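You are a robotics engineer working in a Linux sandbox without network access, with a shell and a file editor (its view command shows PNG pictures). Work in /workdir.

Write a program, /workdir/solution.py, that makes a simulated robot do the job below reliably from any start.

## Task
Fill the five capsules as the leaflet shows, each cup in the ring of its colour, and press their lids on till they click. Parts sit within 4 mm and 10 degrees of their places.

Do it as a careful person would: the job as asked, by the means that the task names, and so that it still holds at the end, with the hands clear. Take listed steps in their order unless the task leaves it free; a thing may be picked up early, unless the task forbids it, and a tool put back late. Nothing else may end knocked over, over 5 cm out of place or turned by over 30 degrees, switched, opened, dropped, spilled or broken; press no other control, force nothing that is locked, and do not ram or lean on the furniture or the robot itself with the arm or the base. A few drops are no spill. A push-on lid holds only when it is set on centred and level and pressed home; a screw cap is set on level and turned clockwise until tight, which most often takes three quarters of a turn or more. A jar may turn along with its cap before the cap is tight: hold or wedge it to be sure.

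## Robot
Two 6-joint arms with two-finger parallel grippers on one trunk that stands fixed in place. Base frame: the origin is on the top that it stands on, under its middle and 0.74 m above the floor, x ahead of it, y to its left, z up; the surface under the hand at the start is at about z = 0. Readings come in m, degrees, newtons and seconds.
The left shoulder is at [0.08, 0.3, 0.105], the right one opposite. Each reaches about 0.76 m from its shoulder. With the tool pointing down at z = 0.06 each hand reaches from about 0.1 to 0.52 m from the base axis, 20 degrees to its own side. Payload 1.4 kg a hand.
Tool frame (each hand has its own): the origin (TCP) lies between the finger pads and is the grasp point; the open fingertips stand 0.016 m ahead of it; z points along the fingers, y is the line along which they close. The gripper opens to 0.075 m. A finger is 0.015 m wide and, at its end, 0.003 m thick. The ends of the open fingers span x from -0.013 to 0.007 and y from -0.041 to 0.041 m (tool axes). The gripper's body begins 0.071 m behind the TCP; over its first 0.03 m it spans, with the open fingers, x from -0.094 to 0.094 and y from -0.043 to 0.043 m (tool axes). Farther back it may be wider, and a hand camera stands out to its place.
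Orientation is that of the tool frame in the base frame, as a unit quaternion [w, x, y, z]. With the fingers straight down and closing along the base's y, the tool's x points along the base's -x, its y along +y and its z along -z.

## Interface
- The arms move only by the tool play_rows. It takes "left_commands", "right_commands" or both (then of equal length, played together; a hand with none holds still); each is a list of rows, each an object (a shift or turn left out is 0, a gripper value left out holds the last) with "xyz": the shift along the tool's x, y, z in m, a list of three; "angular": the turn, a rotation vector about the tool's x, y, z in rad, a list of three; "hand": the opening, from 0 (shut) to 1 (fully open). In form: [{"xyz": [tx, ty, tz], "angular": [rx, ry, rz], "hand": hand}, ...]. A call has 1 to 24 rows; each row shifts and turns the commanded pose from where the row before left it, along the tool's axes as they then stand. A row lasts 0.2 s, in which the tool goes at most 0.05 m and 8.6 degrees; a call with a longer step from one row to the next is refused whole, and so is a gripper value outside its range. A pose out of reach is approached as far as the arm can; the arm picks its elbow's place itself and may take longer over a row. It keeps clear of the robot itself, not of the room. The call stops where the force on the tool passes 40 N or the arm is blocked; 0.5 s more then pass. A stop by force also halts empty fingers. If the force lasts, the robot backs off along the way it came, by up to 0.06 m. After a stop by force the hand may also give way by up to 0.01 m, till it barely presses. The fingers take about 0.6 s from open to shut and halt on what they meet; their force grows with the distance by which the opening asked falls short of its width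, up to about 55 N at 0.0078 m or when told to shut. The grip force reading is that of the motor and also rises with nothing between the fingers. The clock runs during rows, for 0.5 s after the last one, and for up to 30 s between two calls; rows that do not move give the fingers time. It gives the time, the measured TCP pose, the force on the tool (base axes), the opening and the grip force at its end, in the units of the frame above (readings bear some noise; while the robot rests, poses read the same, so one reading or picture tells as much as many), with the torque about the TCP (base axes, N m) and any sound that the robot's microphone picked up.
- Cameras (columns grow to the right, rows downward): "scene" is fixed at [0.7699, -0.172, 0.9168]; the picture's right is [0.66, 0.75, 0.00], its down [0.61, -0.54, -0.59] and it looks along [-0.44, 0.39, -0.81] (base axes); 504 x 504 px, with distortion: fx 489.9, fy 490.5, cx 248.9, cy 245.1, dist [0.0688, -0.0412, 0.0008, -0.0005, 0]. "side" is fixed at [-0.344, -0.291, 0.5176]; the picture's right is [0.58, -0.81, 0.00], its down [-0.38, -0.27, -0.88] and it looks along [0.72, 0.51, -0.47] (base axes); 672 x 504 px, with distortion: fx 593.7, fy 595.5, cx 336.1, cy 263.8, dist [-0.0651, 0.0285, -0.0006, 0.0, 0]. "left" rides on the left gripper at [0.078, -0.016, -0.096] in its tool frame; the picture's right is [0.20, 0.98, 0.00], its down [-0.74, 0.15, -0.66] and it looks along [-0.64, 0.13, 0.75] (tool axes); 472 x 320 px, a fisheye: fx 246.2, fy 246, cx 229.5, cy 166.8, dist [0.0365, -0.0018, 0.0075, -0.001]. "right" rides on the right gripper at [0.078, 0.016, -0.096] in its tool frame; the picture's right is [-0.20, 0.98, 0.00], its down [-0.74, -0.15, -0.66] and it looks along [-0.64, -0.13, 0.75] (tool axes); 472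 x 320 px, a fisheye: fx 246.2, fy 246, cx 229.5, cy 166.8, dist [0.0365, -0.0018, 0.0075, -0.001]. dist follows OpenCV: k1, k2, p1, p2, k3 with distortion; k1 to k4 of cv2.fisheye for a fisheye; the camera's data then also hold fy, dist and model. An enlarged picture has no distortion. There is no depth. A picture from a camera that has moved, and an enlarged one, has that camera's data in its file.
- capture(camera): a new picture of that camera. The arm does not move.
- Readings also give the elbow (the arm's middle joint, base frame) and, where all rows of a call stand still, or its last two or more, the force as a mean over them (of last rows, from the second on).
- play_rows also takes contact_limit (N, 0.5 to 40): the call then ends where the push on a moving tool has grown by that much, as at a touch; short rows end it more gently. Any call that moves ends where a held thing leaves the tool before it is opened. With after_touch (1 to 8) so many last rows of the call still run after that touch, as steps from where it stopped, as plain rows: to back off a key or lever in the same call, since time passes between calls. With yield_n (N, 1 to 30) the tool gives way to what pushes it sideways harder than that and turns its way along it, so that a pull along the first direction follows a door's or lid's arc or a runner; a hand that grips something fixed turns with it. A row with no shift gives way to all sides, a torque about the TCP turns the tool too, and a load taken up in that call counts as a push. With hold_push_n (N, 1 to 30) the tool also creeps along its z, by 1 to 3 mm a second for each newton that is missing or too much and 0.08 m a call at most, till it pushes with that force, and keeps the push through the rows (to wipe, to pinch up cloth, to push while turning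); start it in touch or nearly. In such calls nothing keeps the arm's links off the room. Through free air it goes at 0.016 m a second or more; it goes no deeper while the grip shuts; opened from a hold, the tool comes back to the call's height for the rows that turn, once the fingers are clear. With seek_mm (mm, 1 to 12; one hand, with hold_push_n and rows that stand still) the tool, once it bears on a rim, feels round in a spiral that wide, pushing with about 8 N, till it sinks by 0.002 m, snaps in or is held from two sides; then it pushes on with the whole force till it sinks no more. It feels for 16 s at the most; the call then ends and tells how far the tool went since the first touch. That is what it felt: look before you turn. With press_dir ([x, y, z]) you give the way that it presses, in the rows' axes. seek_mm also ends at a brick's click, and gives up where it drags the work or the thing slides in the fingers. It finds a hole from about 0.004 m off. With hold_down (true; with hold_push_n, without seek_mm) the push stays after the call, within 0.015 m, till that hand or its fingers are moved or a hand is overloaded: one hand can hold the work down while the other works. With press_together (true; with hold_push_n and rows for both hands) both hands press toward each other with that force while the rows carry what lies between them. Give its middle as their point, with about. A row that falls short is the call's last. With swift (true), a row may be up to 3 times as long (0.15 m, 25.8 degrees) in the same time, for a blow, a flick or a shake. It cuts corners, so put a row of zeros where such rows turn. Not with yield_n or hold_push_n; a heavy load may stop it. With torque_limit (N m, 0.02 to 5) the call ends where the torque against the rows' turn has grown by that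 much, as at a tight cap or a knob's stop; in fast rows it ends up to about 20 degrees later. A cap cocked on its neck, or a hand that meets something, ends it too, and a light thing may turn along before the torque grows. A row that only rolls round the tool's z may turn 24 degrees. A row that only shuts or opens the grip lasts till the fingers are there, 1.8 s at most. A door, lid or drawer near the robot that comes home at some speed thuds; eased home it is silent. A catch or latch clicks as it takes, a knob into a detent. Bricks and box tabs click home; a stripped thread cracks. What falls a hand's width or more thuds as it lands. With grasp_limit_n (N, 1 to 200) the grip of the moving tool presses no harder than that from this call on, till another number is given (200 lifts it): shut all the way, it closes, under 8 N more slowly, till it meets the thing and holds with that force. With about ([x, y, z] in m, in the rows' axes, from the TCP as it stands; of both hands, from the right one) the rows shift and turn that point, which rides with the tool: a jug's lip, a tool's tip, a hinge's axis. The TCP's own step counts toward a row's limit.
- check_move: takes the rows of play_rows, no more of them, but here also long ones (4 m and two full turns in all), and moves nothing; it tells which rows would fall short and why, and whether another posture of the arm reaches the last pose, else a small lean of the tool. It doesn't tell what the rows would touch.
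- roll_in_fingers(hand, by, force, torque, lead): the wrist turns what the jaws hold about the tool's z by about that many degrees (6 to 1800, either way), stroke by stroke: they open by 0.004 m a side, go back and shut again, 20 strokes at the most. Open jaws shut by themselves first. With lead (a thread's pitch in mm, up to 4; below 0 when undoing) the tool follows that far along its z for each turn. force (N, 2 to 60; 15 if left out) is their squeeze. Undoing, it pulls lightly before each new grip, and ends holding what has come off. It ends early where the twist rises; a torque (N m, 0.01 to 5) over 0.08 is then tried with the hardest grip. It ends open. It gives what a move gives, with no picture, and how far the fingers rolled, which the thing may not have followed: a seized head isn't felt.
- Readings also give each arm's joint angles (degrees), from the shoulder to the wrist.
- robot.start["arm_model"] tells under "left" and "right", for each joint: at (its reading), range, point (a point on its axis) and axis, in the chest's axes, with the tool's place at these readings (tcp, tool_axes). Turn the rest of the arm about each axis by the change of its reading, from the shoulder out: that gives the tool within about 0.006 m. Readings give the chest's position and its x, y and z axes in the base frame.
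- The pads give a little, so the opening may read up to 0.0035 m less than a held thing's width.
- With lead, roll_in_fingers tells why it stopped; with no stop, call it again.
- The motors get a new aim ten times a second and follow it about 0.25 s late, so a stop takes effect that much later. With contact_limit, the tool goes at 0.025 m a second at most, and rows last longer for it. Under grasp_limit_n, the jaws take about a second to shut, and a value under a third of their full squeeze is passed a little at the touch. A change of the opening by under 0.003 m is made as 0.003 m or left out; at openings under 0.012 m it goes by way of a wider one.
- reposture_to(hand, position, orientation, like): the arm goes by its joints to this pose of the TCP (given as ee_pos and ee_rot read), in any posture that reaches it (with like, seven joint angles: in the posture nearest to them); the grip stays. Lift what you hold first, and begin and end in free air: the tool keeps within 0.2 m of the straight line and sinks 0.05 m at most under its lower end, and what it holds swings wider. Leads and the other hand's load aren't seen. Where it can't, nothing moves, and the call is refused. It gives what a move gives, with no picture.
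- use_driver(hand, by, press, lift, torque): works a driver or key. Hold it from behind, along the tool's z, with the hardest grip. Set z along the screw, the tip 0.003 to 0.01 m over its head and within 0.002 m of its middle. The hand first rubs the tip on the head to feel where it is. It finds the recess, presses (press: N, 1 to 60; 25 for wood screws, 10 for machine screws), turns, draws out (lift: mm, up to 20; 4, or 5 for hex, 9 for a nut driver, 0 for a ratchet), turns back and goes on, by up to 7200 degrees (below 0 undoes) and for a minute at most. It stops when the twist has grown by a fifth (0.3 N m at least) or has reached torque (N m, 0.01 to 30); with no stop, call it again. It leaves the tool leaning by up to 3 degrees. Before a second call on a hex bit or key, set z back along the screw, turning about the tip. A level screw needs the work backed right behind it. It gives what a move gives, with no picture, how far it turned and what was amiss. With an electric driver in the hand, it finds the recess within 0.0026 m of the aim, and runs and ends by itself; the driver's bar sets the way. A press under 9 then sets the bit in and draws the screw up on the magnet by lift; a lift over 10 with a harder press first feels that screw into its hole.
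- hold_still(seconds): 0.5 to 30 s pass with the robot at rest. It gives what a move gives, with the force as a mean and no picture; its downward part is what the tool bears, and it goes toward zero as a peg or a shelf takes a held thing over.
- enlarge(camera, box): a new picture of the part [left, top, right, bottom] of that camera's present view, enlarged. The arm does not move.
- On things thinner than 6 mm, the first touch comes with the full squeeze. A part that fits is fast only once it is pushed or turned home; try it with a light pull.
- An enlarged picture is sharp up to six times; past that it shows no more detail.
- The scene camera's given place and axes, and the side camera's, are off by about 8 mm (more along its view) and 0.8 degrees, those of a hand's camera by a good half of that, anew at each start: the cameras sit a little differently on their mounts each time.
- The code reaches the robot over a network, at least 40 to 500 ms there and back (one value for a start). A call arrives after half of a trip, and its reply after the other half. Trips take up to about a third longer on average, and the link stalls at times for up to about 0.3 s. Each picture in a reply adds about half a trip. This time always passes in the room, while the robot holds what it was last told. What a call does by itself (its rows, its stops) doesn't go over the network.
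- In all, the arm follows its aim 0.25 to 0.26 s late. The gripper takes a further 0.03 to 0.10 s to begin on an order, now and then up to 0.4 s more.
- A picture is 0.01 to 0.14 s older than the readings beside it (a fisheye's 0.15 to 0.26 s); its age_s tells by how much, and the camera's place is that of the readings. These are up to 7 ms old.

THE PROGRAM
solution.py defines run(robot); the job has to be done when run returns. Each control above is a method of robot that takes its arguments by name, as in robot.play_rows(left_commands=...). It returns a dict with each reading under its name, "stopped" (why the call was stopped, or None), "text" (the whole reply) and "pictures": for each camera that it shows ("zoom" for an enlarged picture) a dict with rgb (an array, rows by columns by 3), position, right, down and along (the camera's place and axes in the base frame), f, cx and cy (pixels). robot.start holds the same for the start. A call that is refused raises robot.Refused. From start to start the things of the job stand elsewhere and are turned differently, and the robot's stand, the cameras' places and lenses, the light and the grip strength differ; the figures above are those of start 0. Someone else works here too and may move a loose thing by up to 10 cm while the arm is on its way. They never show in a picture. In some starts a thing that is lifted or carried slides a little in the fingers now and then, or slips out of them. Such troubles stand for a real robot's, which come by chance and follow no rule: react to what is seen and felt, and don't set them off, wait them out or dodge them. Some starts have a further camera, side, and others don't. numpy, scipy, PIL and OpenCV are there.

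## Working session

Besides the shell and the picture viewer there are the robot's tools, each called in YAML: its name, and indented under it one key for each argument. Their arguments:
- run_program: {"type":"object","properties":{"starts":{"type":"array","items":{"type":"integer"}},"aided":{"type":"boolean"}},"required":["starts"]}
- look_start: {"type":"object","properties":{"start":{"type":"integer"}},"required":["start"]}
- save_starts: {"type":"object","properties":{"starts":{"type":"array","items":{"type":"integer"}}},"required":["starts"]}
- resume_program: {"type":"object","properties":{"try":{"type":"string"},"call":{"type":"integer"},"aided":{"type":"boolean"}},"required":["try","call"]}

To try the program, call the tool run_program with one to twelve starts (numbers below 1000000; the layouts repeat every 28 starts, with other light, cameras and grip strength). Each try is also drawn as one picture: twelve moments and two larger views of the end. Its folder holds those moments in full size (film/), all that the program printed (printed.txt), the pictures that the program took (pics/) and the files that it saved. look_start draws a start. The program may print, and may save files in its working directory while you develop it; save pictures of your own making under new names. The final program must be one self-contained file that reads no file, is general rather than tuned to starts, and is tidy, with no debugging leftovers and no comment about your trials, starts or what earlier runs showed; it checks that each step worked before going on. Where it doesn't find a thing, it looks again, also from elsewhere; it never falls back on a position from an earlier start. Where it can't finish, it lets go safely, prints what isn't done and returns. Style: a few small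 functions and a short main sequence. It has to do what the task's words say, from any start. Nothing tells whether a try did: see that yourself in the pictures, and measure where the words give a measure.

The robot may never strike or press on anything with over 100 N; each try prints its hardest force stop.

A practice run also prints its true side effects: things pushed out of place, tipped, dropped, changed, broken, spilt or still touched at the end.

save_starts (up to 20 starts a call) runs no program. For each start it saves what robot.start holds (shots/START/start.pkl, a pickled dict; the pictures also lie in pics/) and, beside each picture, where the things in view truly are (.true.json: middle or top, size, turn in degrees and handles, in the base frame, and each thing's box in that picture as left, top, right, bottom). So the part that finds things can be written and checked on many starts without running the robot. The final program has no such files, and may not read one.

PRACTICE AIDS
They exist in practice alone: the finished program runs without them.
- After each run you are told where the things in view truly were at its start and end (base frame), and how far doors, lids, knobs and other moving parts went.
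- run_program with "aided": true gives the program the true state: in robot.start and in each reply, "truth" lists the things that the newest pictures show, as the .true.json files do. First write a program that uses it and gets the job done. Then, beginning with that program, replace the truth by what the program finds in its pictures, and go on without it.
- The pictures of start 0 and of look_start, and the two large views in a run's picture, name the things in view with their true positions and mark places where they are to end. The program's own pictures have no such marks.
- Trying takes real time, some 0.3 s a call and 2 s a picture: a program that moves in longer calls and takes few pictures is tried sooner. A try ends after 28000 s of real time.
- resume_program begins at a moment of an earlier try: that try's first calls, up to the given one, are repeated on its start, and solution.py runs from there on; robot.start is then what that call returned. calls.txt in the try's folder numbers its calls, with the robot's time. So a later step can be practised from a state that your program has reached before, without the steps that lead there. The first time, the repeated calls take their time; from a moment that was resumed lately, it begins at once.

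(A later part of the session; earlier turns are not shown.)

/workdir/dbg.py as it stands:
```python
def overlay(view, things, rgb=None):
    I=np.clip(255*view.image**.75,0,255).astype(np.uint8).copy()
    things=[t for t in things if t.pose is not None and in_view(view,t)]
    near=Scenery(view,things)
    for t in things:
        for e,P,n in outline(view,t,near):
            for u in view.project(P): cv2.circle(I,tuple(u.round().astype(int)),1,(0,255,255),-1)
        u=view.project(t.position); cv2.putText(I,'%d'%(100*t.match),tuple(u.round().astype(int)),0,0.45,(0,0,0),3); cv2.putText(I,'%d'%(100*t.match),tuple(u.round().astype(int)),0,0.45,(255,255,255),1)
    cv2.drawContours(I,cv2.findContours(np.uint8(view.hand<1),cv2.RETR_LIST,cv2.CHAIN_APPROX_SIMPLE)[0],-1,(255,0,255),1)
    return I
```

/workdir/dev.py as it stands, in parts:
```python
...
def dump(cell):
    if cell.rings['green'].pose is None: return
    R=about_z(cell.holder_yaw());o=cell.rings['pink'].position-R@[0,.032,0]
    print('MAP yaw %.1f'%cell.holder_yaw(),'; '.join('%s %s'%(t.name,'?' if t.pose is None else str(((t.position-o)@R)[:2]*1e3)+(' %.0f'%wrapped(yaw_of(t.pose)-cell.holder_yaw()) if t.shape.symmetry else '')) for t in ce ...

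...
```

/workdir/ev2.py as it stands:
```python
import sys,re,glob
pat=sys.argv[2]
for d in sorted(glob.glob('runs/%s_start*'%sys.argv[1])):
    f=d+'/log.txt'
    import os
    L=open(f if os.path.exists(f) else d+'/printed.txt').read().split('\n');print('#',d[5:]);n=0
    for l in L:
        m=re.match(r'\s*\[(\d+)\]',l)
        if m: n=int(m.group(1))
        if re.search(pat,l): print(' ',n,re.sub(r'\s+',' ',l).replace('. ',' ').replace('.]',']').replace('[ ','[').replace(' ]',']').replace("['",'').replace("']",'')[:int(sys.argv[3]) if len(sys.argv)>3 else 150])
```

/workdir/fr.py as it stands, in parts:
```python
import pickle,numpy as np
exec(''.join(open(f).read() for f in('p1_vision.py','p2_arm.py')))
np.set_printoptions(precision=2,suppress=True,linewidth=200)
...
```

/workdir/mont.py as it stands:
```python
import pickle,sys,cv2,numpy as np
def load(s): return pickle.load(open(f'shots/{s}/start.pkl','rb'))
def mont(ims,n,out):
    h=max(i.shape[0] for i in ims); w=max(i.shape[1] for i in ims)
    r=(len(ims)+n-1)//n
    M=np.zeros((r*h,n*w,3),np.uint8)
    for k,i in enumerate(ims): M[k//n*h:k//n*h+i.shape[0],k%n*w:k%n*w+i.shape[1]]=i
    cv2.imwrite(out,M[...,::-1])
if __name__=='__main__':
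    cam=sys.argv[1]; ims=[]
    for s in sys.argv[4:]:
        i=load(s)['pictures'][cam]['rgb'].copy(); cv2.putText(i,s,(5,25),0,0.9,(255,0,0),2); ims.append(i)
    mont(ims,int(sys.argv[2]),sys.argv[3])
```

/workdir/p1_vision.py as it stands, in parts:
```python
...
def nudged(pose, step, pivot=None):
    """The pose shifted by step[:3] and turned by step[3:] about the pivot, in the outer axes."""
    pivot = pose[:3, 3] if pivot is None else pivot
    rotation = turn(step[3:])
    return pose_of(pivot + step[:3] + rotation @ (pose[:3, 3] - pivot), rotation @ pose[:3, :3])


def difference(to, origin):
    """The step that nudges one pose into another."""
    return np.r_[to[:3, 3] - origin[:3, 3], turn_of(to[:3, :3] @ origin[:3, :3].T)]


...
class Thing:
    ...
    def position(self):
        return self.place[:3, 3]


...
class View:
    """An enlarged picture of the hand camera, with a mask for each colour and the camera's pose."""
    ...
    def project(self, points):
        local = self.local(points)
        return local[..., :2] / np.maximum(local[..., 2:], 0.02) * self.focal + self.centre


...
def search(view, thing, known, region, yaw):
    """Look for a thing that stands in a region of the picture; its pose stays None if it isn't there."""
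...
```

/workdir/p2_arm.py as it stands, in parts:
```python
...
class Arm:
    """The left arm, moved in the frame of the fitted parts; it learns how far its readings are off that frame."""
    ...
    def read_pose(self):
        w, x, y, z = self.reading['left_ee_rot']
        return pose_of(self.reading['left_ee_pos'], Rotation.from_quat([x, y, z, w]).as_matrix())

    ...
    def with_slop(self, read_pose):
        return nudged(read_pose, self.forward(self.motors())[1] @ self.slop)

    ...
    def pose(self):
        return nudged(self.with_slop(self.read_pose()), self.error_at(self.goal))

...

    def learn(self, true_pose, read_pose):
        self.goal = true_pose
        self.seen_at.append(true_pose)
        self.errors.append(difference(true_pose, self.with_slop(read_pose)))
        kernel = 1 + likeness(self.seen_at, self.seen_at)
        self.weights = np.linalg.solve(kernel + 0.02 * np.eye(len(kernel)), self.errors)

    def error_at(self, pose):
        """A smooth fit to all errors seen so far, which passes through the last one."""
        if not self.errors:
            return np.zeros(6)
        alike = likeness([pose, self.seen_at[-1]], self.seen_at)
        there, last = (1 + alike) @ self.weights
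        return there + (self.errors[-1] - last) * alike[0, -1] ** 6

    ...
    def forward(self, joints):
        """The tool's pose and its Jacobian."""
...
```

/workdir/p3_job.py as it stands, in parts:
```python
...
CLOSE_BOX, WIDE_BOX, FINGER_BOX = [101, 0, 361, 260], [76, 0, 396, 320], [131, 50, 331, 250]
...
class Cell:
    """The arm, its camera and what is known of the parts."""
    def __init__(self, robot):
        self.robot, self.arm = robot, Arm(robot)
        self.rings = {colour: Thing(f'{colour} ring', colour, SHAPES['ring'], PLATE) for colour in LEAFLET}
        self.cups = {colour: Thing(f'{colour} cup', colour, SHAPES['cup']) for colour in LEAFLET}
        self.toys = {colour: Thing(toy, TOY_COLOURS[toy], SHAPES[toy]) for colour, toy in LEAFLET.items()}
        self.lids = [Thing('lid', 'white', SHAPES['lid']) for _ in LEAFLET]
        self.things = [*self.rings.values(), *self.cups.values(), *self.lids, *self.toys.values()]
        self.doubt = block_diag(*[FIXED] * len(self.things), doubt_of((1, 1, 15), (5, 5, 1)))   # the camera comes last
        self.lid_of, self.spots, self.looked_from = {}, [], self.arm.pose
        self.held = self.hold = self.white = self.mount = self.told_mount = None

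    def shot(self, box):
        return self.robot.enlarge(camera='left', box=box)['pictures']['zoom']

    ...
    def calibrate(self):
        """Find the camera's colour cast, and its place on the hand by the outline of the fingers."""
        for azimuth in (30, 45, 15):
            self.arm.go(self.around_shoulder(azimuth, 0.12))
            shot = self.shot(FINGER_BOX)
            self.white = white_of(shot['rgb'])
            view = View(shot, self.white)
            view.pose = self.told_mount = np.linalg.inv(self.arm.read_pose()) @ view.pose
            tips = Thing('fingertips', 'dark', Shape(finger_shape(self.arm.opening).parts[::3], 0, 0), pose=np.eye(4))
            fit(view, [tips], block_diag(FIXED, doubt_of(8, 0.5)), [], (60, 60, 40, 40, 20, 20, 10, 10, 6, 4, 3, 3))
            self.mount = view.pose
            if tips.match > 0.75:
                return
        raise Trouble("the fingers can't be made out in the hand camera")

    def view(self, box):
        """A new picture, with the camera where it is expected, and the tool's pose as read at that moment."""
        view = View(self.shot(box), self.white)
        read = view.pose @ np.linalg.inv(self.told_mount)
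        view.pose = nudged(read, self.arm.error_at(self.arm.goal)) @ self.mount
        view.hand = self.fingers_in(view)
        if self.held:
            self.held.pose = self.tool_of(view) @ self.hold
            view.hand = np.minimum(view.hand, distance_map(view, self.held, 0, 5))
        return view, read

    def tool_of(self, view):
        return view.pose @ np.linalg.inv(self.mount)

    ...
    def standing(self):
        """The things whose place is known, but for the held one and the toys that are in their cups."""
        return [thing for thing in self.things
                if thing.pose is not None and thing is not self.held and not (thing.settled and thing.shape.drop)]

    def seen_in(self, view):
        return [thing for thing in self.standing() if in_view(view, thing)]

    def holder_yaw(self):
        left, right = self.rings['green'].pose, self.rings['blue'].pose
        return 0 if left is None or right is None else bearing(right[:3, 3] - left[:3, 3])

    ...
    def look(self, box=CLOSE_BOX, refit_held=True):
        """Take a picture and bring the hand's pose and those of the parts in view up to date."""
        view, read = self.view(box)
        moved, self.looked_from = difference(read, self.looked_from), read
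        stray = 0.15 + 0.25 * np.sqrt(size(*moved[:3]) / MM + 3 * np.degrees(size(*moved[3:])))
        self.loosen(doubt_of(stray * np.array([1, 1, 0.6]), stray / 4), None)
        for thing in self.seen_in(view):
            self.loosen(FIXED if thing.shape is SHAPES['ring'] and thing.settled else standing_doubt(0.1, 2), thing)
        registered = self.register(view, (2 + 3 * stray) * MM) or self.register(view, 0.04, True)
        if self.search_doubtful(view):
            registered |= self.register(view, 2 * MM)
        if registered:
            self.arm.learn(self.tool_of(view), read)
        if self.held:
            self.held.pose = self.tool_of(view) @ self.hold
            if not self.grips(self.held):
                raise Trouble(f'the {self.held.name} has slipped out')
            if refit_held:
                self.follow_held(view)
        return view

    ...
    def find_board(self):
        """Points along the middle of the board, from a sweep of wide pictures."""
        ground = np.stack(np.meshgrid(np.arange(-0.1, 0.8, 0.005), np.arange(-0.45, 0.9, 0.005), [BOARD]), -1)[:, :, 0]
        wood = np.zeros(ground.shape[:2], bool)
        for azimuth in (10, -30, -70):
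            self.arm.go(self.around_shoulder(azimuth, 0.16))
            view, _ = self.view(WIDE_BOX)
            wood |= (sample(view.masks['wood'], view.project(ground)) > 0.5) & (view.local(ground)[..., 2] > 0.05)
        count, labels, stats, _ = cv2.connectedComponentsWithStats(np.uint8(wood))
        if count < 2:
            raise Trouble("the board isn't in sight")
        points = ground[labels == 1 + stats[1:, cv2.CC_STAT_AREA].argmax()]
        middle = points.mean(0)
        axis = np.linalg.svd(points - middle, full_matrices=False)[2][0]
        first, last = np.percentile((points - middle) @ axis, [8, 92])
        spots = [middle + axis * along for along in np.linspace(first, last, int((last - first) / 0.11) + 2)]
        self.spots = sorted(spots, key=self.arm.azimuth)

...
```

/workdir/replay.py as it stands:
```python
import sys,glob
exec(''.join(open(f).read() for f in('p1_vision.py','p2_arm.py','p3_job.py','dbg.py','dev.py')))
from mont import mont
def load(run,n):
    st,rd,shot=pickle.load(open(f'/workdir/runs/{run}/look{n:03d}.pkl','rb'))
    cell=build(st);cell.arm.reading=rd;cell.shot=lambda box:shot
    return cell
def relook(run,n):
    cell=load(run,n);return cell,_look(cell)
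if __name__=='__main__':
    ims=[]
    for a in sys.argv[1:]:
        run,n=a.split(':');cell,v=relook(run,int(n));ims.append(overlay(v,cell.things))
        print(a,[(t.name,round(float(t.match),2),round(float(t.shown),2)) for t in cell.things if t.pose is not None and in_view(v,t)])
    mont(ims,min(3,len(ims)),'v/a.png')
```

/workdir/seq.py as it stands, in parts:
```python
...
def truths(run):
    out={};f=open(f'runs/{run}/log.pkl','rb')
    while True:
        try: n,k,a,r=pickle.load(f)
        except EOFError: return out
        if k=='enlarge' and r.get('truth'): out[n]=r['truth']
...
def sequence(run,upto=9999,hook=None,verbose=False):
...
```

```bash
cd /workdir; sed 's/  */ /g' v/seq_029_start20.txt | cut -c1-170 | awk '$1>405 && $1<442 || $1>505 && $1<545';  sed 's/  */ /g' v/seq_029_start17.txt | cut -c1-170 | awk '$1>348 && $1<378'
```

```text
410 jump [-2.2 -0.3 -0.7 -0.2 0.3 -0.3] 
412 jump [-0.5 -0.1 -0.5 -0.1 -0.1 -0.1] 
414 jump [ 1.7 -0.2 0.3 0. 0.1 0.1] 
416 jump [ 0.5 -0.1 0.1 0. -0. 0. ] 
418 jump [ 0.3 -0. 0.1 0. 0. 0. ] take lid m1.00->0.60 moved [0. 0.2 0.1] hold [ 1.6 -0.1 21.3] m0.60
421 jump [ 0.1 0.8 0. 0. -0.4 0.2] err [ 3.6 -0.1 -1.1 0. 1. 0.2] hold [ 1.6 -0.1 21.3] m0.43
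424 jump [-0.2 -1.4 -0. 0.1 0.1 -0.3] err [ 2.6 0.2 -2.6 0. 2. 1.3] hold [ 1.2 -0. 19.5] m0.62
429 jump [-0.1 -0.4 -0.2 -0. 0.1 0. ] err [ 2.5 0.4 -2.8 -0. 2. 2.3] hold [ 1.2 0.1 19.4] m0.73
434 jump [ 0.1 0.1 -0.2 0. 0.1 -0. ] err [ 2.5 0. -2.8 0. 2. 2.5] hold [ 1.2 0.1 19.4] m0.70
436 jump [-0.2 -0.3 -0.3 0. 0.1 0. ] err [ 2.4 0.1 -2.8 0. 2. 2.6] hold [ 1.2 0.1 19.4] m0.70
440 jump [ 0.6 0.6 -0.2 0. 0.1 0.1] err [ 2.5 0.3 -2.7 0. 2. 2. ] hold [ 1.2 0.1 19.5] m0.71
506 jump [ 0.5 -0.1 -0. 0. 0.1 0. ] err [ 2.6 -0.2 -2.9 0. 1. 2.3] hold [ 0.3 -0.1 19.1] m0.95
509 jump [ 0. 0.6 -0.7 0.2 0. 0.1] err [ 2.8 -0.2 -2.5 -0. 3. 3.5] hold [ 0.3 -0. 19.2] m0.93
513 jump [ 0.1 -1.8 -0.1 -0. 0.2 -0.1] err [ 2.9 -0.2 -2.6 0. 2. 2.5] hold [ 0.3 -0. 19.1] m0.75
517 jump [ 0.5 1. -0.1 0. 0.1 0.2] err [ 2.2 -0.2 -2.7 0. 2. 2.5] hold [ 0.3 -0.1 19.2] m0.96
521 jump [ 0.2 0.2 0. 0.1 0. -0.1] err [ 1.9 -0.5 -2.1 -0. 1. 2.2] hold [ 0.3 -0.1 19.2] m0.98
525 jump [-0.4 -0.5 -0.3 0. 0. -0.1] err [ 2.2 -0.1 -2.5 0. 2. 2.8] hold [ 0.3 -0.2 19.2] m0.96
528 jump [ 0.2 -0.1 -0.6 0.1 0. 0. ] err [ 2.6 0.5 -2.6 -0. 3. 4.1] hold [ 0.3 -0.1 19.2] m0.91
532 jump [ 0.2 -0.7 -0.1 -0. 0. 0.1] err [ 1.9 0.5 -2.5 -0. 2. 3. ] hold [ 0.2 -0.1 19.1] m0.78
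535 jump [0.5 1. 0.4 0. 0.1 0.1] err [ 2.2 0.2 -2.4 -0. 2. 2.5] hold [ 0.2 -0.1 19.2] m0.96
539 jump [ 0.2 0.1 -0.2 0.1 -0. -0.1] err [ 1.7 0.1 -2.6 -0. 1. 2.2] hold [ 0.2 -0.2 19.2] m0.98
543 jump [-0.5 -0.3 -0. 0. 0. 0. ] err [ 2.2 0.2 -2. 0. 2. 2.8] hold [ 0.2 -0.2 19.2] m0.95
353 jump [ 4.2 -1.9 -1. -0. -0.9 -2.3] 
355 jump [-0.5 -0.1 0.2 0.1 -0.4 -0.3] 
357 jump [ 0.4 0.1 -0. -0. -0. 0.1] 
359 jump [ 0.3 0.1 -0. 0. -0. 0. ] 
361 jump [ 0.1 0.2 0. 0. -0. -0. ] take lid m1.00->0.59 moved [-0.4 0.7 0.1] hold [ 1.8 0.4 21.4] m0.59
364 jump [-0.6 -0.1 0.2 -0. 0. -0.3] err [ 1.6 0. -0.5 -0. 1. 0.5] hold [ 1.8 0.4 21.4] m0.47
368 jump [ 0.2 0.1 -0. -0. 0. 0.1] err [ 2.1 0.2 -1.7 -0. 1. 0.7] hold [ 1.6 -0. 20.3] m0.86
371 jump [-0.1 -0. -0.1 0.1 0. 0. ] err [ 1.8 0.6 -1.9 0. 1. 1.1] hold [ 1.5 -0.2 20.2] m0.84
372 jump [-0.1 -0. 0. 0. -0. 0. ] err [ 1.8 0.6 -1.9 0. 1. 1.2] hold [ 1.5 -0.2 20.2] m0.85
373 jump [-0.1 -0. 0. 0. -0. 0. ] err [ 1.7 0.6 -1.9 0. 1. 1.2] hold [ 1.5 -0.3 20.2] m0.85
377 jump [-0.3 -0.3 0.2 0. 0. 0. ] err [ 1.8 0.7 -1.8 0. 1. 1.1] hold [ 1.5 -0.3 20.3] m0.89
```

```bash
cd /workdir; cat > t32.py <<'E'
from seq import *
run=sys.argv[1];ns=list(map(int,sys.argv[2].split(',')));ims=[];last={}
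_v=Cell.view
def view(s,b): r=_v(s,b);last['v']=r[0];return r
Cell.view=view
def hook(c,n,v):
    if n in ns:
        v=last['v'];I=overlay(v,c.standing()+([c.held] if c.held else []));cv2.putText(I,str(n),(5,465),0,0.7,(255,255,0),2)
        if len(sys.argv)>3: I=cv2.resize(I[130:400,100:370],None,fx=2,fy=2,interpolation=cv2.INTER_CUBIC)
        ims.append(I)
sequence(run,max(ns),hook);mont(ims,min(3,len(ims)),'v/a.png')
E
rm -f v/a.png; python3 t32.py 029_start20 416,418,421,424,429,434 z && echo ok
```

```text
ok
```

View /workdir/v/a.png

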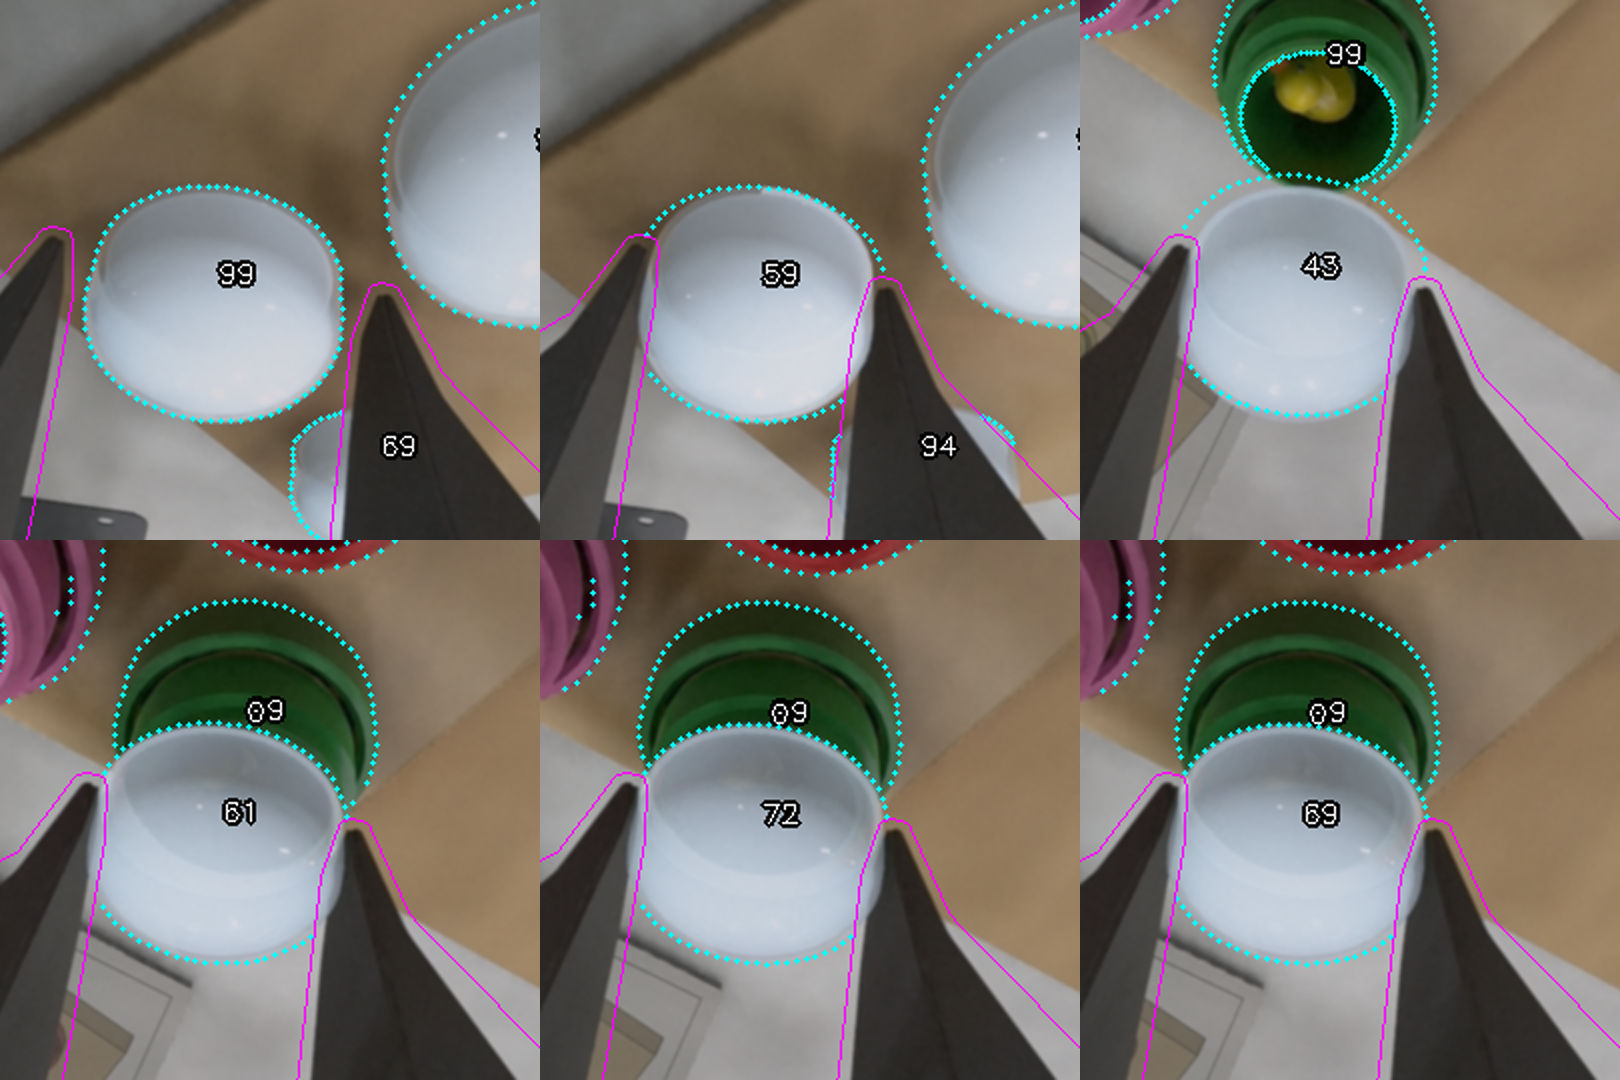

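```bash
cd /workdir; cat > t33.py <<'E'
import re,glob,sys,pickle,numpy as np
for f in sorted(glob.glob('v/seq_%s*.txt'%sys.argv[1])):
    run=f[6:-4];out=[];cur=None
    for l in open(f):
        m=re.search(r'hold \[(.*?)\]',l)
        if 'take' in l and m: cur=[re.search(r'take (?:\w+ )??(\w+) m',l).group(1),np.array(m.group(1).split(),float),[],l.split()[0]];out.append(cur)
        elif m and cur: cur[2].append(np.array(m.group(1).split(),float))
    def op(n): return pickle.load(open(f'runs/{run}/look{int(n):03d}.pkl','rb'))[1]
    print(run[4:],' '.join('%s%+.1f'%(c[0][:3],np.median([h[2] for h in c[2][:4]])-c[1][2]) for c in out if c[2]))
    print('       ',' '.join('%.1f/%.0f'%(op(c[3])['left_opening']*1e3,op(c[3])['left_grip_force']) for c in out if c[2]))
E
python3 t33.py 029; python3 - <<'E'
import pickle
f=open('/workdir/runs/029_start20/log.pkl','rb')
while True:
    n,k,a,r=pickle.load(f)
    if 415<=n<=445 and k!='enlarge': print(n,k,r.get('left_opening'),r.get('left_grip_force'),r.get('left_ee_pos'),r.get('left_contact_force'),[ (x['centre'],x['tilt']) for x in r.get('truth') or [] if 'lid' in x['name'] and (x['centre'][1]<-.06 and x['centre'][0]<.12)])
    if n>424: break
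E
```

```text
start10 cup+2.3 cup+0.0 cup+0.1 cup-0.1 cup+0.2 duc+0.0 die-0.3 car+1.1 sta-0.5 bal-0.5 lid+0.0 lid-0.5
        44.7/11 44.2/10 45.0/10 45.0/10 43.4/12 10.4/18 17.4/14 12.0/19 23.7/14 22.6/14 43.2/9 42.9/9
start16 cup+0.1 cup+0.4 cup+0.5 cup+0.9 cup+1.0 duc+0.1 die+1.6 car+0.6 sta+1.3 bal+0.6 lid+2.8 lid+1.8 lid+1.6 lid+2.3 lid+1.7
        44.9/11 44.4/10 44.9/10 43.5/12 43.8/13 11.0/11 17.4/14 14.2/14 23.8/14 22.6/15 43.8/10 44.7/14 42.9/12 42.9/10 43.8/10
start17 cup-0.1 cup-0.1 cup-0.1 cup+0.0 cup+0.3 duc-0.2 die-0.7 car+0.0 sta-0.8 bal-0.3 lid-1.1 lid-1.1 lid-1.4 lid+4.1 lid-1.3
        43.6/11 43.6/11 45.2/10 43.6/11 43.6/12 10.4/22 17.6/14 14.2/14 23.6/12 22.6/13 43.2/11 44.4/9 43.2/9 43.2/14 42.8/13
start18 cup-0.2 cup-0.4 cup-0.4 cup+0.0 cup+0.1 duc-0.6 die-0.3 car-0.9 sta-0.3 bal-0.3 lid-1.1 lid-0.8 lid-1.1 lid-0.7 lid+0.0 lid+0.0
        43.9/13 44.6/10 45.0/10 44.6/10 43.5/12 10.6/18 17.5/15 14.3/14 23.8/12 22.6/12 42.6/13 43.1/14 42.9/10 42.9/12 47.5/12 43.9/9
start20 cup-0.6 cup-1.1 cup-0.8 cup-0.7 cup-0.8 duc-1.2 die-1.7 car-2.7 sta-1.3 bal-0.9 lid-1.9 lid-1.9 lid-1.6 lid-1.8 lid-1.7
        43.4/13 43.9/11 44.9/11 44.2/9 43.9/10 10.6/21 17.3/14 14.2/15 23.8/14 22.6/15 42.7/11 43.7/10 42.5/11 42.7/11 42.7/10
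start23 cup-0.1 cup+4.6 cup-0.1 cup+0.4 cup+0.0 duc+0.2 die+0.3 car+0.6 sta+0.2 bal+0.1 lid+3.4 lid+0.3 lid+0.2 lid+0.6 lid-0.1
        44.5/9 43.7/11 43.7/12 43.7/12 44.4/12 10.6/22 17.5/12 14.3/13 23.8/12 22.7/11 43.2/10 44.4/8 42.7/12 42.5/12 43.0/13
start24 cup+0.4 cup-0.3 cup-0.1 cup+7.8 cup+0.5 duc+0.0 die+0.5 sta+0.2 bal-0.1 lid-0.1
        44.2/12 43.3/13 44.7/12 43.6/12 44.7/12 11.7/11 17.4/16 23.8/9 22.7/13 42.9/10
start6 cup+0.2 cup+0.0 cup-0.1 cup-0.1 cup+0.0 duc-0.2 die+0.2 car-0.4 sta+0.3 bal-0.0 lid+0.5 lid+0.1 lid+0.7 lid+1.3 lid+1.0
        44.2/10 44.0/10 44.9/10 43.4/12 43.4/13 11.0/9 17.2/14 13.3/12 23.8/13 22.7/15 43.2/10 42.6/11 42.2/12 42.8/10 43.6/9
415 play_rows 0.0588 0.1 [0.1129, -0.0534, 0.0316] [0.1, -0.4, -1.0] [([0.098, -0.074, 0.019], 0)]
417 play_rows 0.0427 11.3 [0.1128, -0.0535, 0.0316] [-0.4, -1.1, 0.5] [([0.099, -0.074, 0.019], 0)]
419 reposture_to 0.0427 10.7 [0.113, -0.0535, 0.0316] [-0.5, 0.0, -1.0] [([0.099, -0.074, 0.019], 0)]
420 play_rows 0.0427 10.5 [0.4376, 0.1737, 0.1271] [0.3, -0.4, 0.9] []
422 play_rows 0.0466 19.0 [0.4347, 0.1707, 0.0809] [0.3, -0.6, 0.7] []
423 play_rows 0.0466 19.2 [0.4349, 0.171, 0.081] [0.6, -0.7, 0.1] []
425 play_rows 0.0466 19.2 [0.4334, 0.1744, 0.0813] [-1.0, -0.5, 0.0] []
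```

```bash
cd /workdir; cat > t34.py <<'E'
from replay import *
for run in('029_start20','029_start16'):
    fs=sorted(glob.glob(f'runs/{run}/look*.pkl'))
    for f in fs[3::22]:
        n=int(f.split('look')[-1][:-4]);c=load(run,n);shot=c.shot(0);v=View(shot,c.white)
        read=v.pose@np.linalg.inv(c.told_mount);rp=c.arm.read_pose()
        D=np.linalg.inv(rp)@read;fk=c.arm.forward(np.radians(c.arm.reading['left_joint angles'])[Arm.JOINTS])[0]
        print(run[4:],n,rp[:3,3]*1e3,'shot-reading (tool axes)',difference(D,np.eye(4))*U,'fk',difference(np.linalg.inv(rp)@fk,np.eye(4))*U)
E
python3 t34.py
```

```text
start20 17 [347.3 158.6 129.4] shot-reading (tool axes) [ 0.8  0.5  0.2  0.1 -0.1 -0.1] fk [-0.1  0.4  0.1  0.  -0.  -0. ]
start20 95 [627.9 357.6 123.7] shot-reading (tool axes) [ 0.9  0.3  0.2 -0.  -0.1 -0. ] fk [-0.7  1.1 -0.7 -0.1 -0.1  0.1]
start20 174 [447.8 280.3  36.1] shot-reading (tool axes) [ 0.8  0.   0.2  0.1 -0.   0. ] fk [0.4 0.3 0.1 0.1 0.1 0. ]
start20 251 [434.7 165.1  87.6] shot-reading (tool axes) [ 0.8 -0.3  0.7 -0.   0.  -0. ] fk [ 0.2  0.3  0.4 -0.1  0.1  0.1]
start20 324 [342.   77.8  61.4] shot-reading (tool axes) [ 0.9 -0.5  0.2  0.   0.  -0. ] fk [ 0.2  0.5  0.  -0.   0.   0.1]
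start20 405 [353.5 129.2 117.7] shot-reading (tool axes) [ 0.7  0.3 -0.2  0.2 -0.  -0.1] fk [-0.2 -0.1 -0.3  0.1  0.   0. ]
start20 500 [385.8 126.3  80.9] shot-reading (tool axes) [ 1.5  0.3  0.2  0.2 -0.  -0.1] fk [-0.1  0.3 -0.2  0.  -0.1 -0. ]
start20 582 [342.5  84.6  80.1] shot-reading (tool axes) [ 1.5  0.1 -0.   0.1 -0.  -0.1] fk [ 0.5 -0.4 -0.4  0.   0.1  0. ]
start20 674 [234.2  74.1  25.8] shot-reading (tool axes) [ 1.9  0.5 -0.2  0.  -0.1 -0.1] fk [ 0.  -0.  -0.4 -0.  -0.1  0. ]
start20 751 [322.7 149.3  82.5] shot-reading (tool axes) [ 1.   0.2 -0.1  0.2 -0.1 -0.1] fk [ 0.2  0.1 -0.   0.1 -0.  -0. ]
start16 17 [376.6 134.2 125.5] shot-reading (tool axes) [-0.9 -0.3 -0.2 -0.1 -0.1  0. ] fk [-0.3  0.2 -0.4 -0.1 -0.1 -0. ]
start16 91 [387.8 124.2  70.3] shot-reading (tool axes) [-0.5 -0.1 -0.1 -0.  -0.2 -0. ] fk [ 0.5  0.1  0.2 -0.  -0.   0. ]
start16 178 [495.2 323.4  38.7] shot-reading (tool axes) [-0.8 -0.3 -0.2 -0.  -0.   0.1] fk [ 0.1 -0.   0.1  0.   0.1  0.1]
start16 259 [429.2 164.   90.9] shot-reading (tool axes) [ 0.2 -0.  -0.5 -0.1 -0.1  0. ] fk [ 0.5 -0.1  0.2 -0.   0.1  0.1]
start16 342 [499.7 223.3  30. ] shot-reading (tool axes) [ 0.1  0.2 -0.1 -0.  -0.   0. ] fk [-0.1  0.2 -0.1  0.1  0.  -0. ]
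start16 419 [589.8 312.4  28.5] shot-reading (tool axes) [-0.1 -0.4 -0.1  0.  -0.1  0.1] fk [-0.2 -0.3 -0.1  0.1 -0.1  0. ]
start16 499 [438.1 163.4 106.4] shot-reading (tool axes) [-1.2 -0.2 -0.2 -0.1 -0.2 -0. ] fk [-0.  -0.3 -0.1  0.1 -0.1 -0. ]
start16 588 [131.9 -11.5 130.6] shot-reading (tool axes) [-1.4  0.8 -0.1 -0.  -0.2  0. ] fk [ 0.2  0.1  0.1  0.1  0.  -0. ]
start16 660 [193.4  12.   28.7] shot-reading (tool axes) [-1.5  0.5  0.2 -0.1 -0.2  0. ] fk [ 0.4 -0.3  0.4  0.  -0.   0. ]
start16 746 [322.7 141.1  82.5] shot-reading (tool axes) [-0.7 -0.   0.  -0.  -0.1  0. ] fk [-0.1  0.   0.2  0.  -0.1  0. ]
```

```bash
cd /workdir; python3 - <<'E'
import pickle
f=open('/workdir/runs/029_start20/log.pkl','rb')
while True:
    n,k,a,r=pickle.load(f)
    if n==416: print(k,list(r),r['text'][:400]);break
s=open('p3_job.py').read()
def rep(a,b):
    global s
    assert s.count(a)>=1,a
    s=s.replace(a,b)
rep("self.white = self.mount = self.told_mount = None","self.white = self.mount = None")
rep("view.pose = self.told_mount = np.linalg.inv","view.pose = np.linalg.inv")
rep('''        """A new picture, with the camera where it is expected, and the tool's pose as read at that moment."""
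''','''        """A new picture, with the camera where it is expected."""
''')
rep('''        read = view.pose @ np.linalg.inv(self.told_mount)
        view.pose = nudged(read, self.arm.error_at(self.arm.goal)) @ self.mount
''','''        view.pose = self.arm.pose @ self.mount
''')
rep("        return view, read\n","        return view\n")
rep("view, read = self.view(box)\n        moved, self.looked_from = difference(read, self.looked_from), read\n","view = self.view(box)\n        moved = difference(self.arm.pose, self.looked_from)\n")
rep('''            self.arm.learn(self.tool_of(view), read)
''','''            self.arm.learn(self.tool_of(view))
        self.looked_from = self.arm.pose
''')
rep("view, _ = self.view(WIDE_BOX)","view = self.view(WIDE_BOX)")
open('p3_job.py','w').write(s)
s=open('p2_arm.py').read()
rep("def learn(self, true_pose, read_pose):","def learn(self, true_pose):")
rep("difference(true_pose, self.with_slop(read_pose))","difference(true_pose, self.with_slop(self.read_pose()))")
open('p2_arm.py','w').write(s)
s=open('t32.py').read()
rep("last['v']=r[0]","last['v']=r")
open('t32.py','w').write(s)
E
export OMP_NUM_THREADS=1 OPENBLAS_NUM_THREADS=1; time python3 seq.py 029; python3 t33.py 029 | grep start
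```

```text
enlarge ['stopped', 'text', '1.41 times; it has an f, cx and cy of its own', 'truth'] 1.41 times; it has an f, cx and cy of its own
cup (true - est: along, across, up, yaw)
   start10 67[-1.8 0.2 0.7 0. 2. 2.4]
   start16 93[-1.7 0.3 0.1 0. 1. 0.8] 126[-2.2 0. 0.6 -0. 1.5 1.1]
   start18 100[-2.1 -0. 0.2 0. 1. 0.5] 134[-1.7 -0.2 -0.3 0. 1. 0.7]
   start23 102[-2.5 -0.1 0.2 -0. 1. 0.5]
   start24 92[-2. -0.2 -0.3 -0. 0.5 0.6]
   start6 105[-1.6 -0.5 0.1 -0. 1. 0.9]
   n 40 mean [-0.8 -0.2 -0.1 -0. ] sd [0.8 0.5 0.4 0. ]
duck (true - est: along, across, up, yaw)
   start10 240[ 0.6 1.8 2.4 44.5 39. 1.4]
   start16 267[-2. -0.6 2.2 0.5 2. 2.4]
   start20 255[ 0.5 -1.5 0.3 -0.5 5. 3.1]
   n 7 mean [-0.4 -0.4  1.1  5.6] sd [ 0.9  0.9  0.9 15.9]
die (true - est: along, across, up, yaw)
   n 8 mean [-0.6 -0.2 -0.1  0. ] sd [0.3 0.2 0.3 0.4]
car (true - est: along, across, up, yaw)
   start16 359[-2.2 0.1 1.9 -0.5 3. 1.9]
   n 7 mean [-0.5 -0.1  0.7 -0.5] sd [1.  0.6 0.8 1.6]
star (true - est: along, across, up, yaw)
   start10 334[ 1.5 0.6 -1.7 0.2 1. 1.2]
   n 8 mean [ 0.8  0.5 -0.8  0. ] sd [0.4 0.2 0.4 0.5]
ball (true - est: along, across, up, yaw)
   n 8 mean [-0.4 -0.2  0.2 -0. ] sd [0.6 0.4 0.4 0. ]
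lid (true - est: along, across, up, yaw)
   start18 655[-62. -93.1 -42.8 -0. 3. 3.1]
   n 32 mean [ 0.4  0.  -0.9 -0. ] sd [0.4 0.3 0.4 0. ]
start10 cup+2.1 cup+0.0 cup+0.0 cup+0.1 cup+0.1 duc+0.0 die+0.1 car+0.5 sta+0.1 bal-0.2 lid+0.0 lid-0.3
start16 cup-0.4 cup+0.1 cup+0.0 cup+0.1 cup+0.2 duc+0.0 die+0.1 car+0.0 sta-0.5 bal+0.0 lid+0.1 lid+0.0 lid+0.0 lid+0.1 lid+0.0
start17 cup-0.1 cup+0.0 cup+0.1 cup+0.1 cup+0.1 duc-0.2 die-0.1 car-0.1 sta-0.1 bal+0.1 lid-0.2 lid-0.2 lid-0.2 lid+5.9 lid-0.1
start18 cup-0.0 cup+0.0 cup+0.0 cup+0.1 cup+0.0 duc-0.2 die-0.1 car-0.1 sta-0.1 bal-0.2 lid-0.1 lid-0.5 lid-0.6 lid-0.5 lid+0.0 lid+0.0
start20 cup-0.3 cup-0.3 cup+0.1 cup+0.0 cup+0.1 duc+0.0 die+0.0 car-1.0 sta+0.1 bal+0.1 lid+0.1 lid-0.1 lid+0.0 lid+0.1 lid+0.0
start23 cup-0.1 cup+4.6 cup+0.1 cup+0.1 cup+0.2 duc+0.2 die+0.2 car+0.4 sta+0.0 bal-0.1 lid+3.0 lid+0.0 lid-0.1 lid-0.1 lid+0.0
start24 cup+0.1 cup-0.1 cup+0.1 cup+5.9 cup+0.2 duc+0.0 die+0.0 sta+0.0 bal-0.1 lid-0.4
start6 cup+0.0 cup-0.1 cup+0.0 cup+0.1 cup+0.0 duc+0.0 die-0.1 car+0.2 sta+0.1 bal-0.8 lid+0.0 lid-0.5 lid+0.0 lid-0.2 lid+0.0
real	1m46.920s
user	3m21.835s
sys	0m3.017s
```

```bash
cd /workdir; cat > t35.py <<'E'
from seq import *
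def job(run):
    out=[];seen=set()
    def hook(c,n,v):
        if v is None: return
        for col,t in c.toys.items():
            if t.settled and t.name not in seen and c.cups[col].pose is not None:
                seen.add(t.name);out.append((run,n,t.name,v,c.cups[col].position.copy(),c.holder_yaw(),[(k.name,k.pose.copy()) for k in c.seen_in(v)]))
    sequence(run,460,hook);return out
if __name__=='__main__':
    from multiprocessing import Pool
    cv2.setNumThreads(1)
    R=sum(Pool(2).map(job,[os.path.basename(d) for d in sorted(glob.glob('runs/%s*'%sys.argv[1])) if '029_start24' not in d],1),[])
    T={r:truths(r) for r in {x[0] for x in R}}
    pickle.dump([(*x,T[x[0]].get(x[1])) for x in R],open('v/incup.pkl','wb'))
    ims=[]
    for name in('die','car','star','duck'):
        for run,n,k,v,p,hy,_ in R:
            if k==name:
                u=v.project(p+[0,0,.02]).astype(int);x0,y0=np.clip(u-75,0,472-150)
                ims.append(cv2.resize(np.uint8(np.clip(v.image[y0:y0+150,x0:x0+150]**.7,0,1)*255),(240,240),interpolation=cv2.INTER_CUBIC))
    mont(ims,7,'v/a.png')
E
rm -f v/a.png; export OMP_NUM_THREADS=1 OPENBLAS_NUM_THREADS=1; python3 t35.py 029 && echo ok
```

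```text
ok
```

View /workdir/v/a.png

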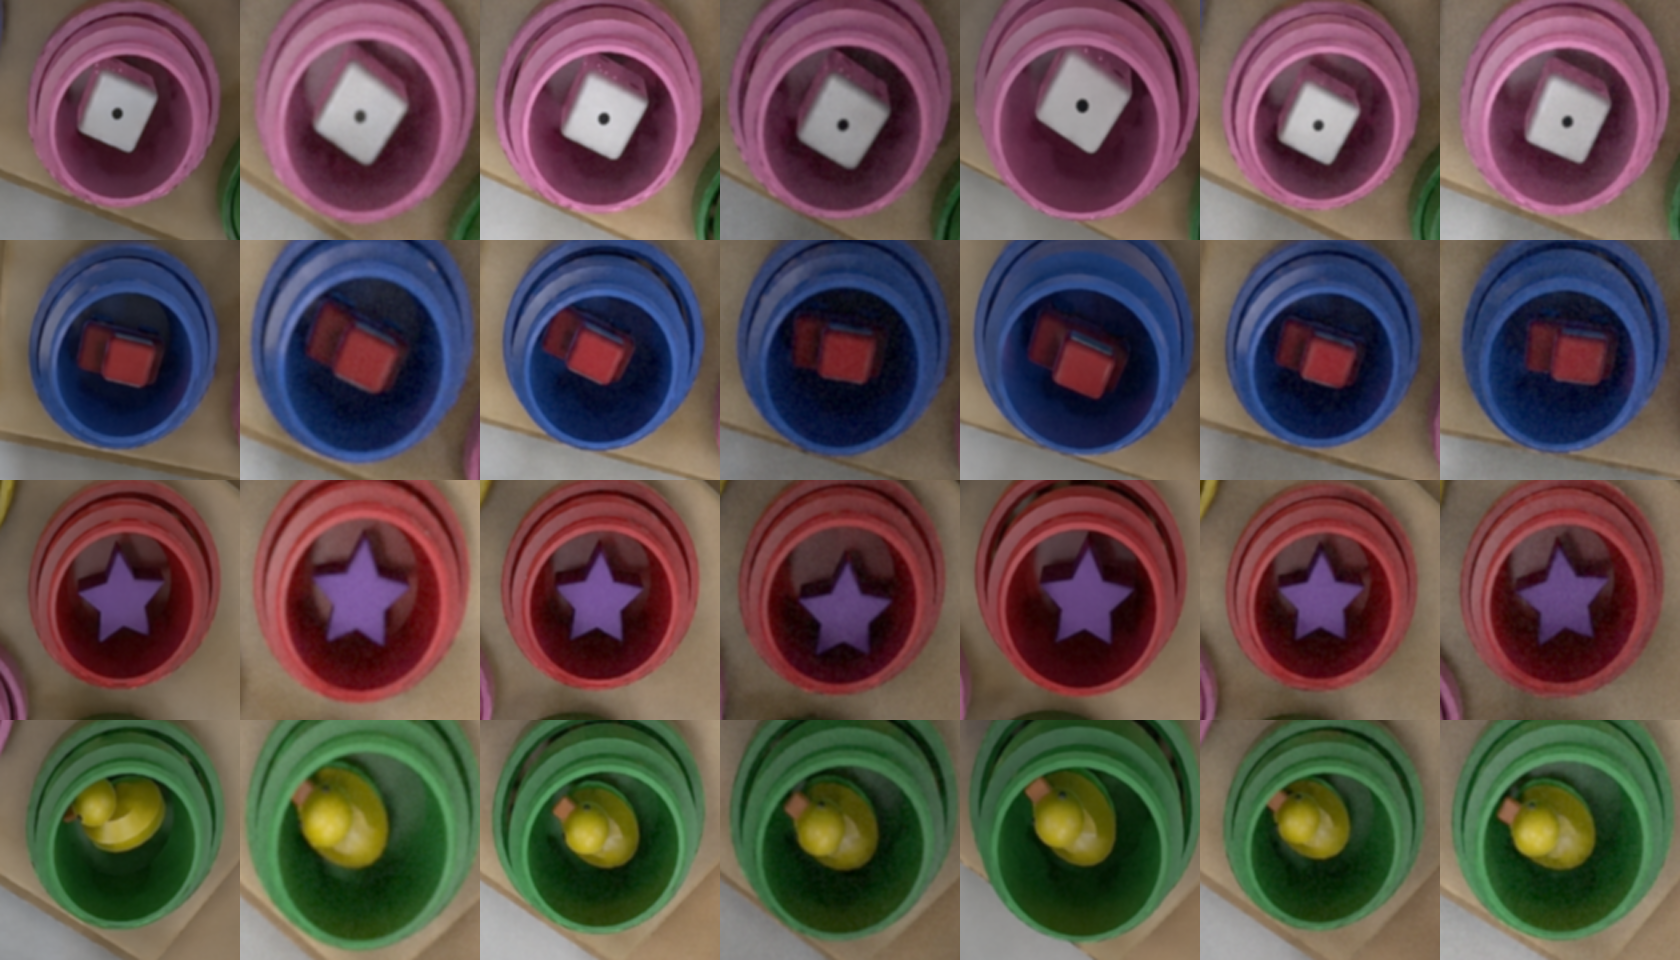

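```bash
cd /workdir; cat > ev4.py <<'E'
# things that moved while not held, from the truth in the log
import sys,glob,pickle,numpy as np
for d in sorted(sum((glob.glob('runs/%s*'%a) for a in sys.argv[1].split(',')),[])):
    try: f=open(d+'/log.pkl','rb')
    except FileNotFoundError: continue
    last={};op=1;out=[];pos=None
    while True:
        try: n,k,a,r=pickle.load(f)
        except EOFError: break
        pos=r.get('left_ee_pos',pos);op=r.get('left_opening',op)
        if r['stopped'] or 'thud' in r['text']: out.append('%d STOP %s %s at %s'%(n,r['stopped'],'thud' if 'thud' in r['text'] else '',pos))
        T=r.get('truth') or []
        for x in T:
            c=np.array(x['centre']);nm=x['name']
            if 'lid' in nm:
                L=last.setdefault('lids',[])
                if c[2]<.021 and size_ok(c,L) if False else False: pass
                if c[2]<.03 and np.linalg.norm(c-pos)>.06 and not any(np.linalg.norm(c-l)<.003 for l in L):
                    if len(L)>=5: out.append('%d lid at %s t%d'%(n,(c*1e3).astype(int),x['tilt']))
                    L.append(c)
                continue
            if nm in last and np.linalg.norm(c-last[nm][0])>.004 and (c[2]<.0215 or 'holder' in nm) and (last[nm][0][2]<.0215 or 'holder' in nm or True): out.append('%d %s %s->%s y%d t%d hand %s'%(n,nm,(last[nm][0]*1e3).astype(int),(c*1e3).astype(int),x['yaw'],x['tilt'],(np.array(pos)*1e3).astype(int)))
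            last[nm]=(c,n)
    if out: print(d[5:]);print('   '+'\n   '.join(out[:12]))
E
python3 ev4.py 029,02[0-8]; python3 ev2.py 029 'has moved|slipped|get hold'
```

```text
# 029_start10
  350 put_toy yellow: a part has moved
# 029_start16
  213 put_toy green: the fingers didn't get hold of the duck
  236 put_toy green: the fingers didn't get hold of the duck
# 029_start17
# 029_start18
# 029_start20
  52 set_cup green: a part has moved
# 029_start23
  118 set_cup blue: a part has moved
  696 close_capsule red: the fingers didn't get hold of the lid
# 029_start24
# 029_start6Traceback (most recent call last):
  File "/workdir/ev4.py", line 8, in <module>
    try: n,k,a,r=pickle.load(f)
         ^^^^^^^
ValueError: not enough values to unpack (expected 4, got 2)
```

```bash
cd /workdir; python3 ev4.py 029,02[2-8] 2>&1 | cut -c1-150 | head -70
```

```text
Traceback (most recent call last):
  File "/workdir/ev4.py", line 18, in <module>
    if c[2]<.03 and np.linalg.norm(c-pos)>.06 and not any(np.linalg.norm(c-l)<.003 for l in L):
                                   ~^~~~
TypeError: unsupported operand type(s) for -: 'float' and 'NoneType'
```

```bash
cd /workdir; sed -i 's/pos=None$/pos=np.zeros(3)/' ev4.py; python3 ev4.py 029,02[2-8] 2>&1 | cut -c1-150 | head -70
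```

```text
029_start10
   218 toy duck [549 269  17]->[546 274  18] y-122 t53 hand [547 266  34]
   349 bouncy ball [593 313  17]->[543 371  17] y-141 t114 hand [589 315  61]
029_start20
   48 green capsule cup [540 367  21]->[561 345  21] y-124 t0 hand [536 364  49]
029_start23
   117 blue capsule cup [583 411  21]->[555 353  21] y-135 t0 hand [579 413  67]
   699 lid at [198  20  19] t0
```

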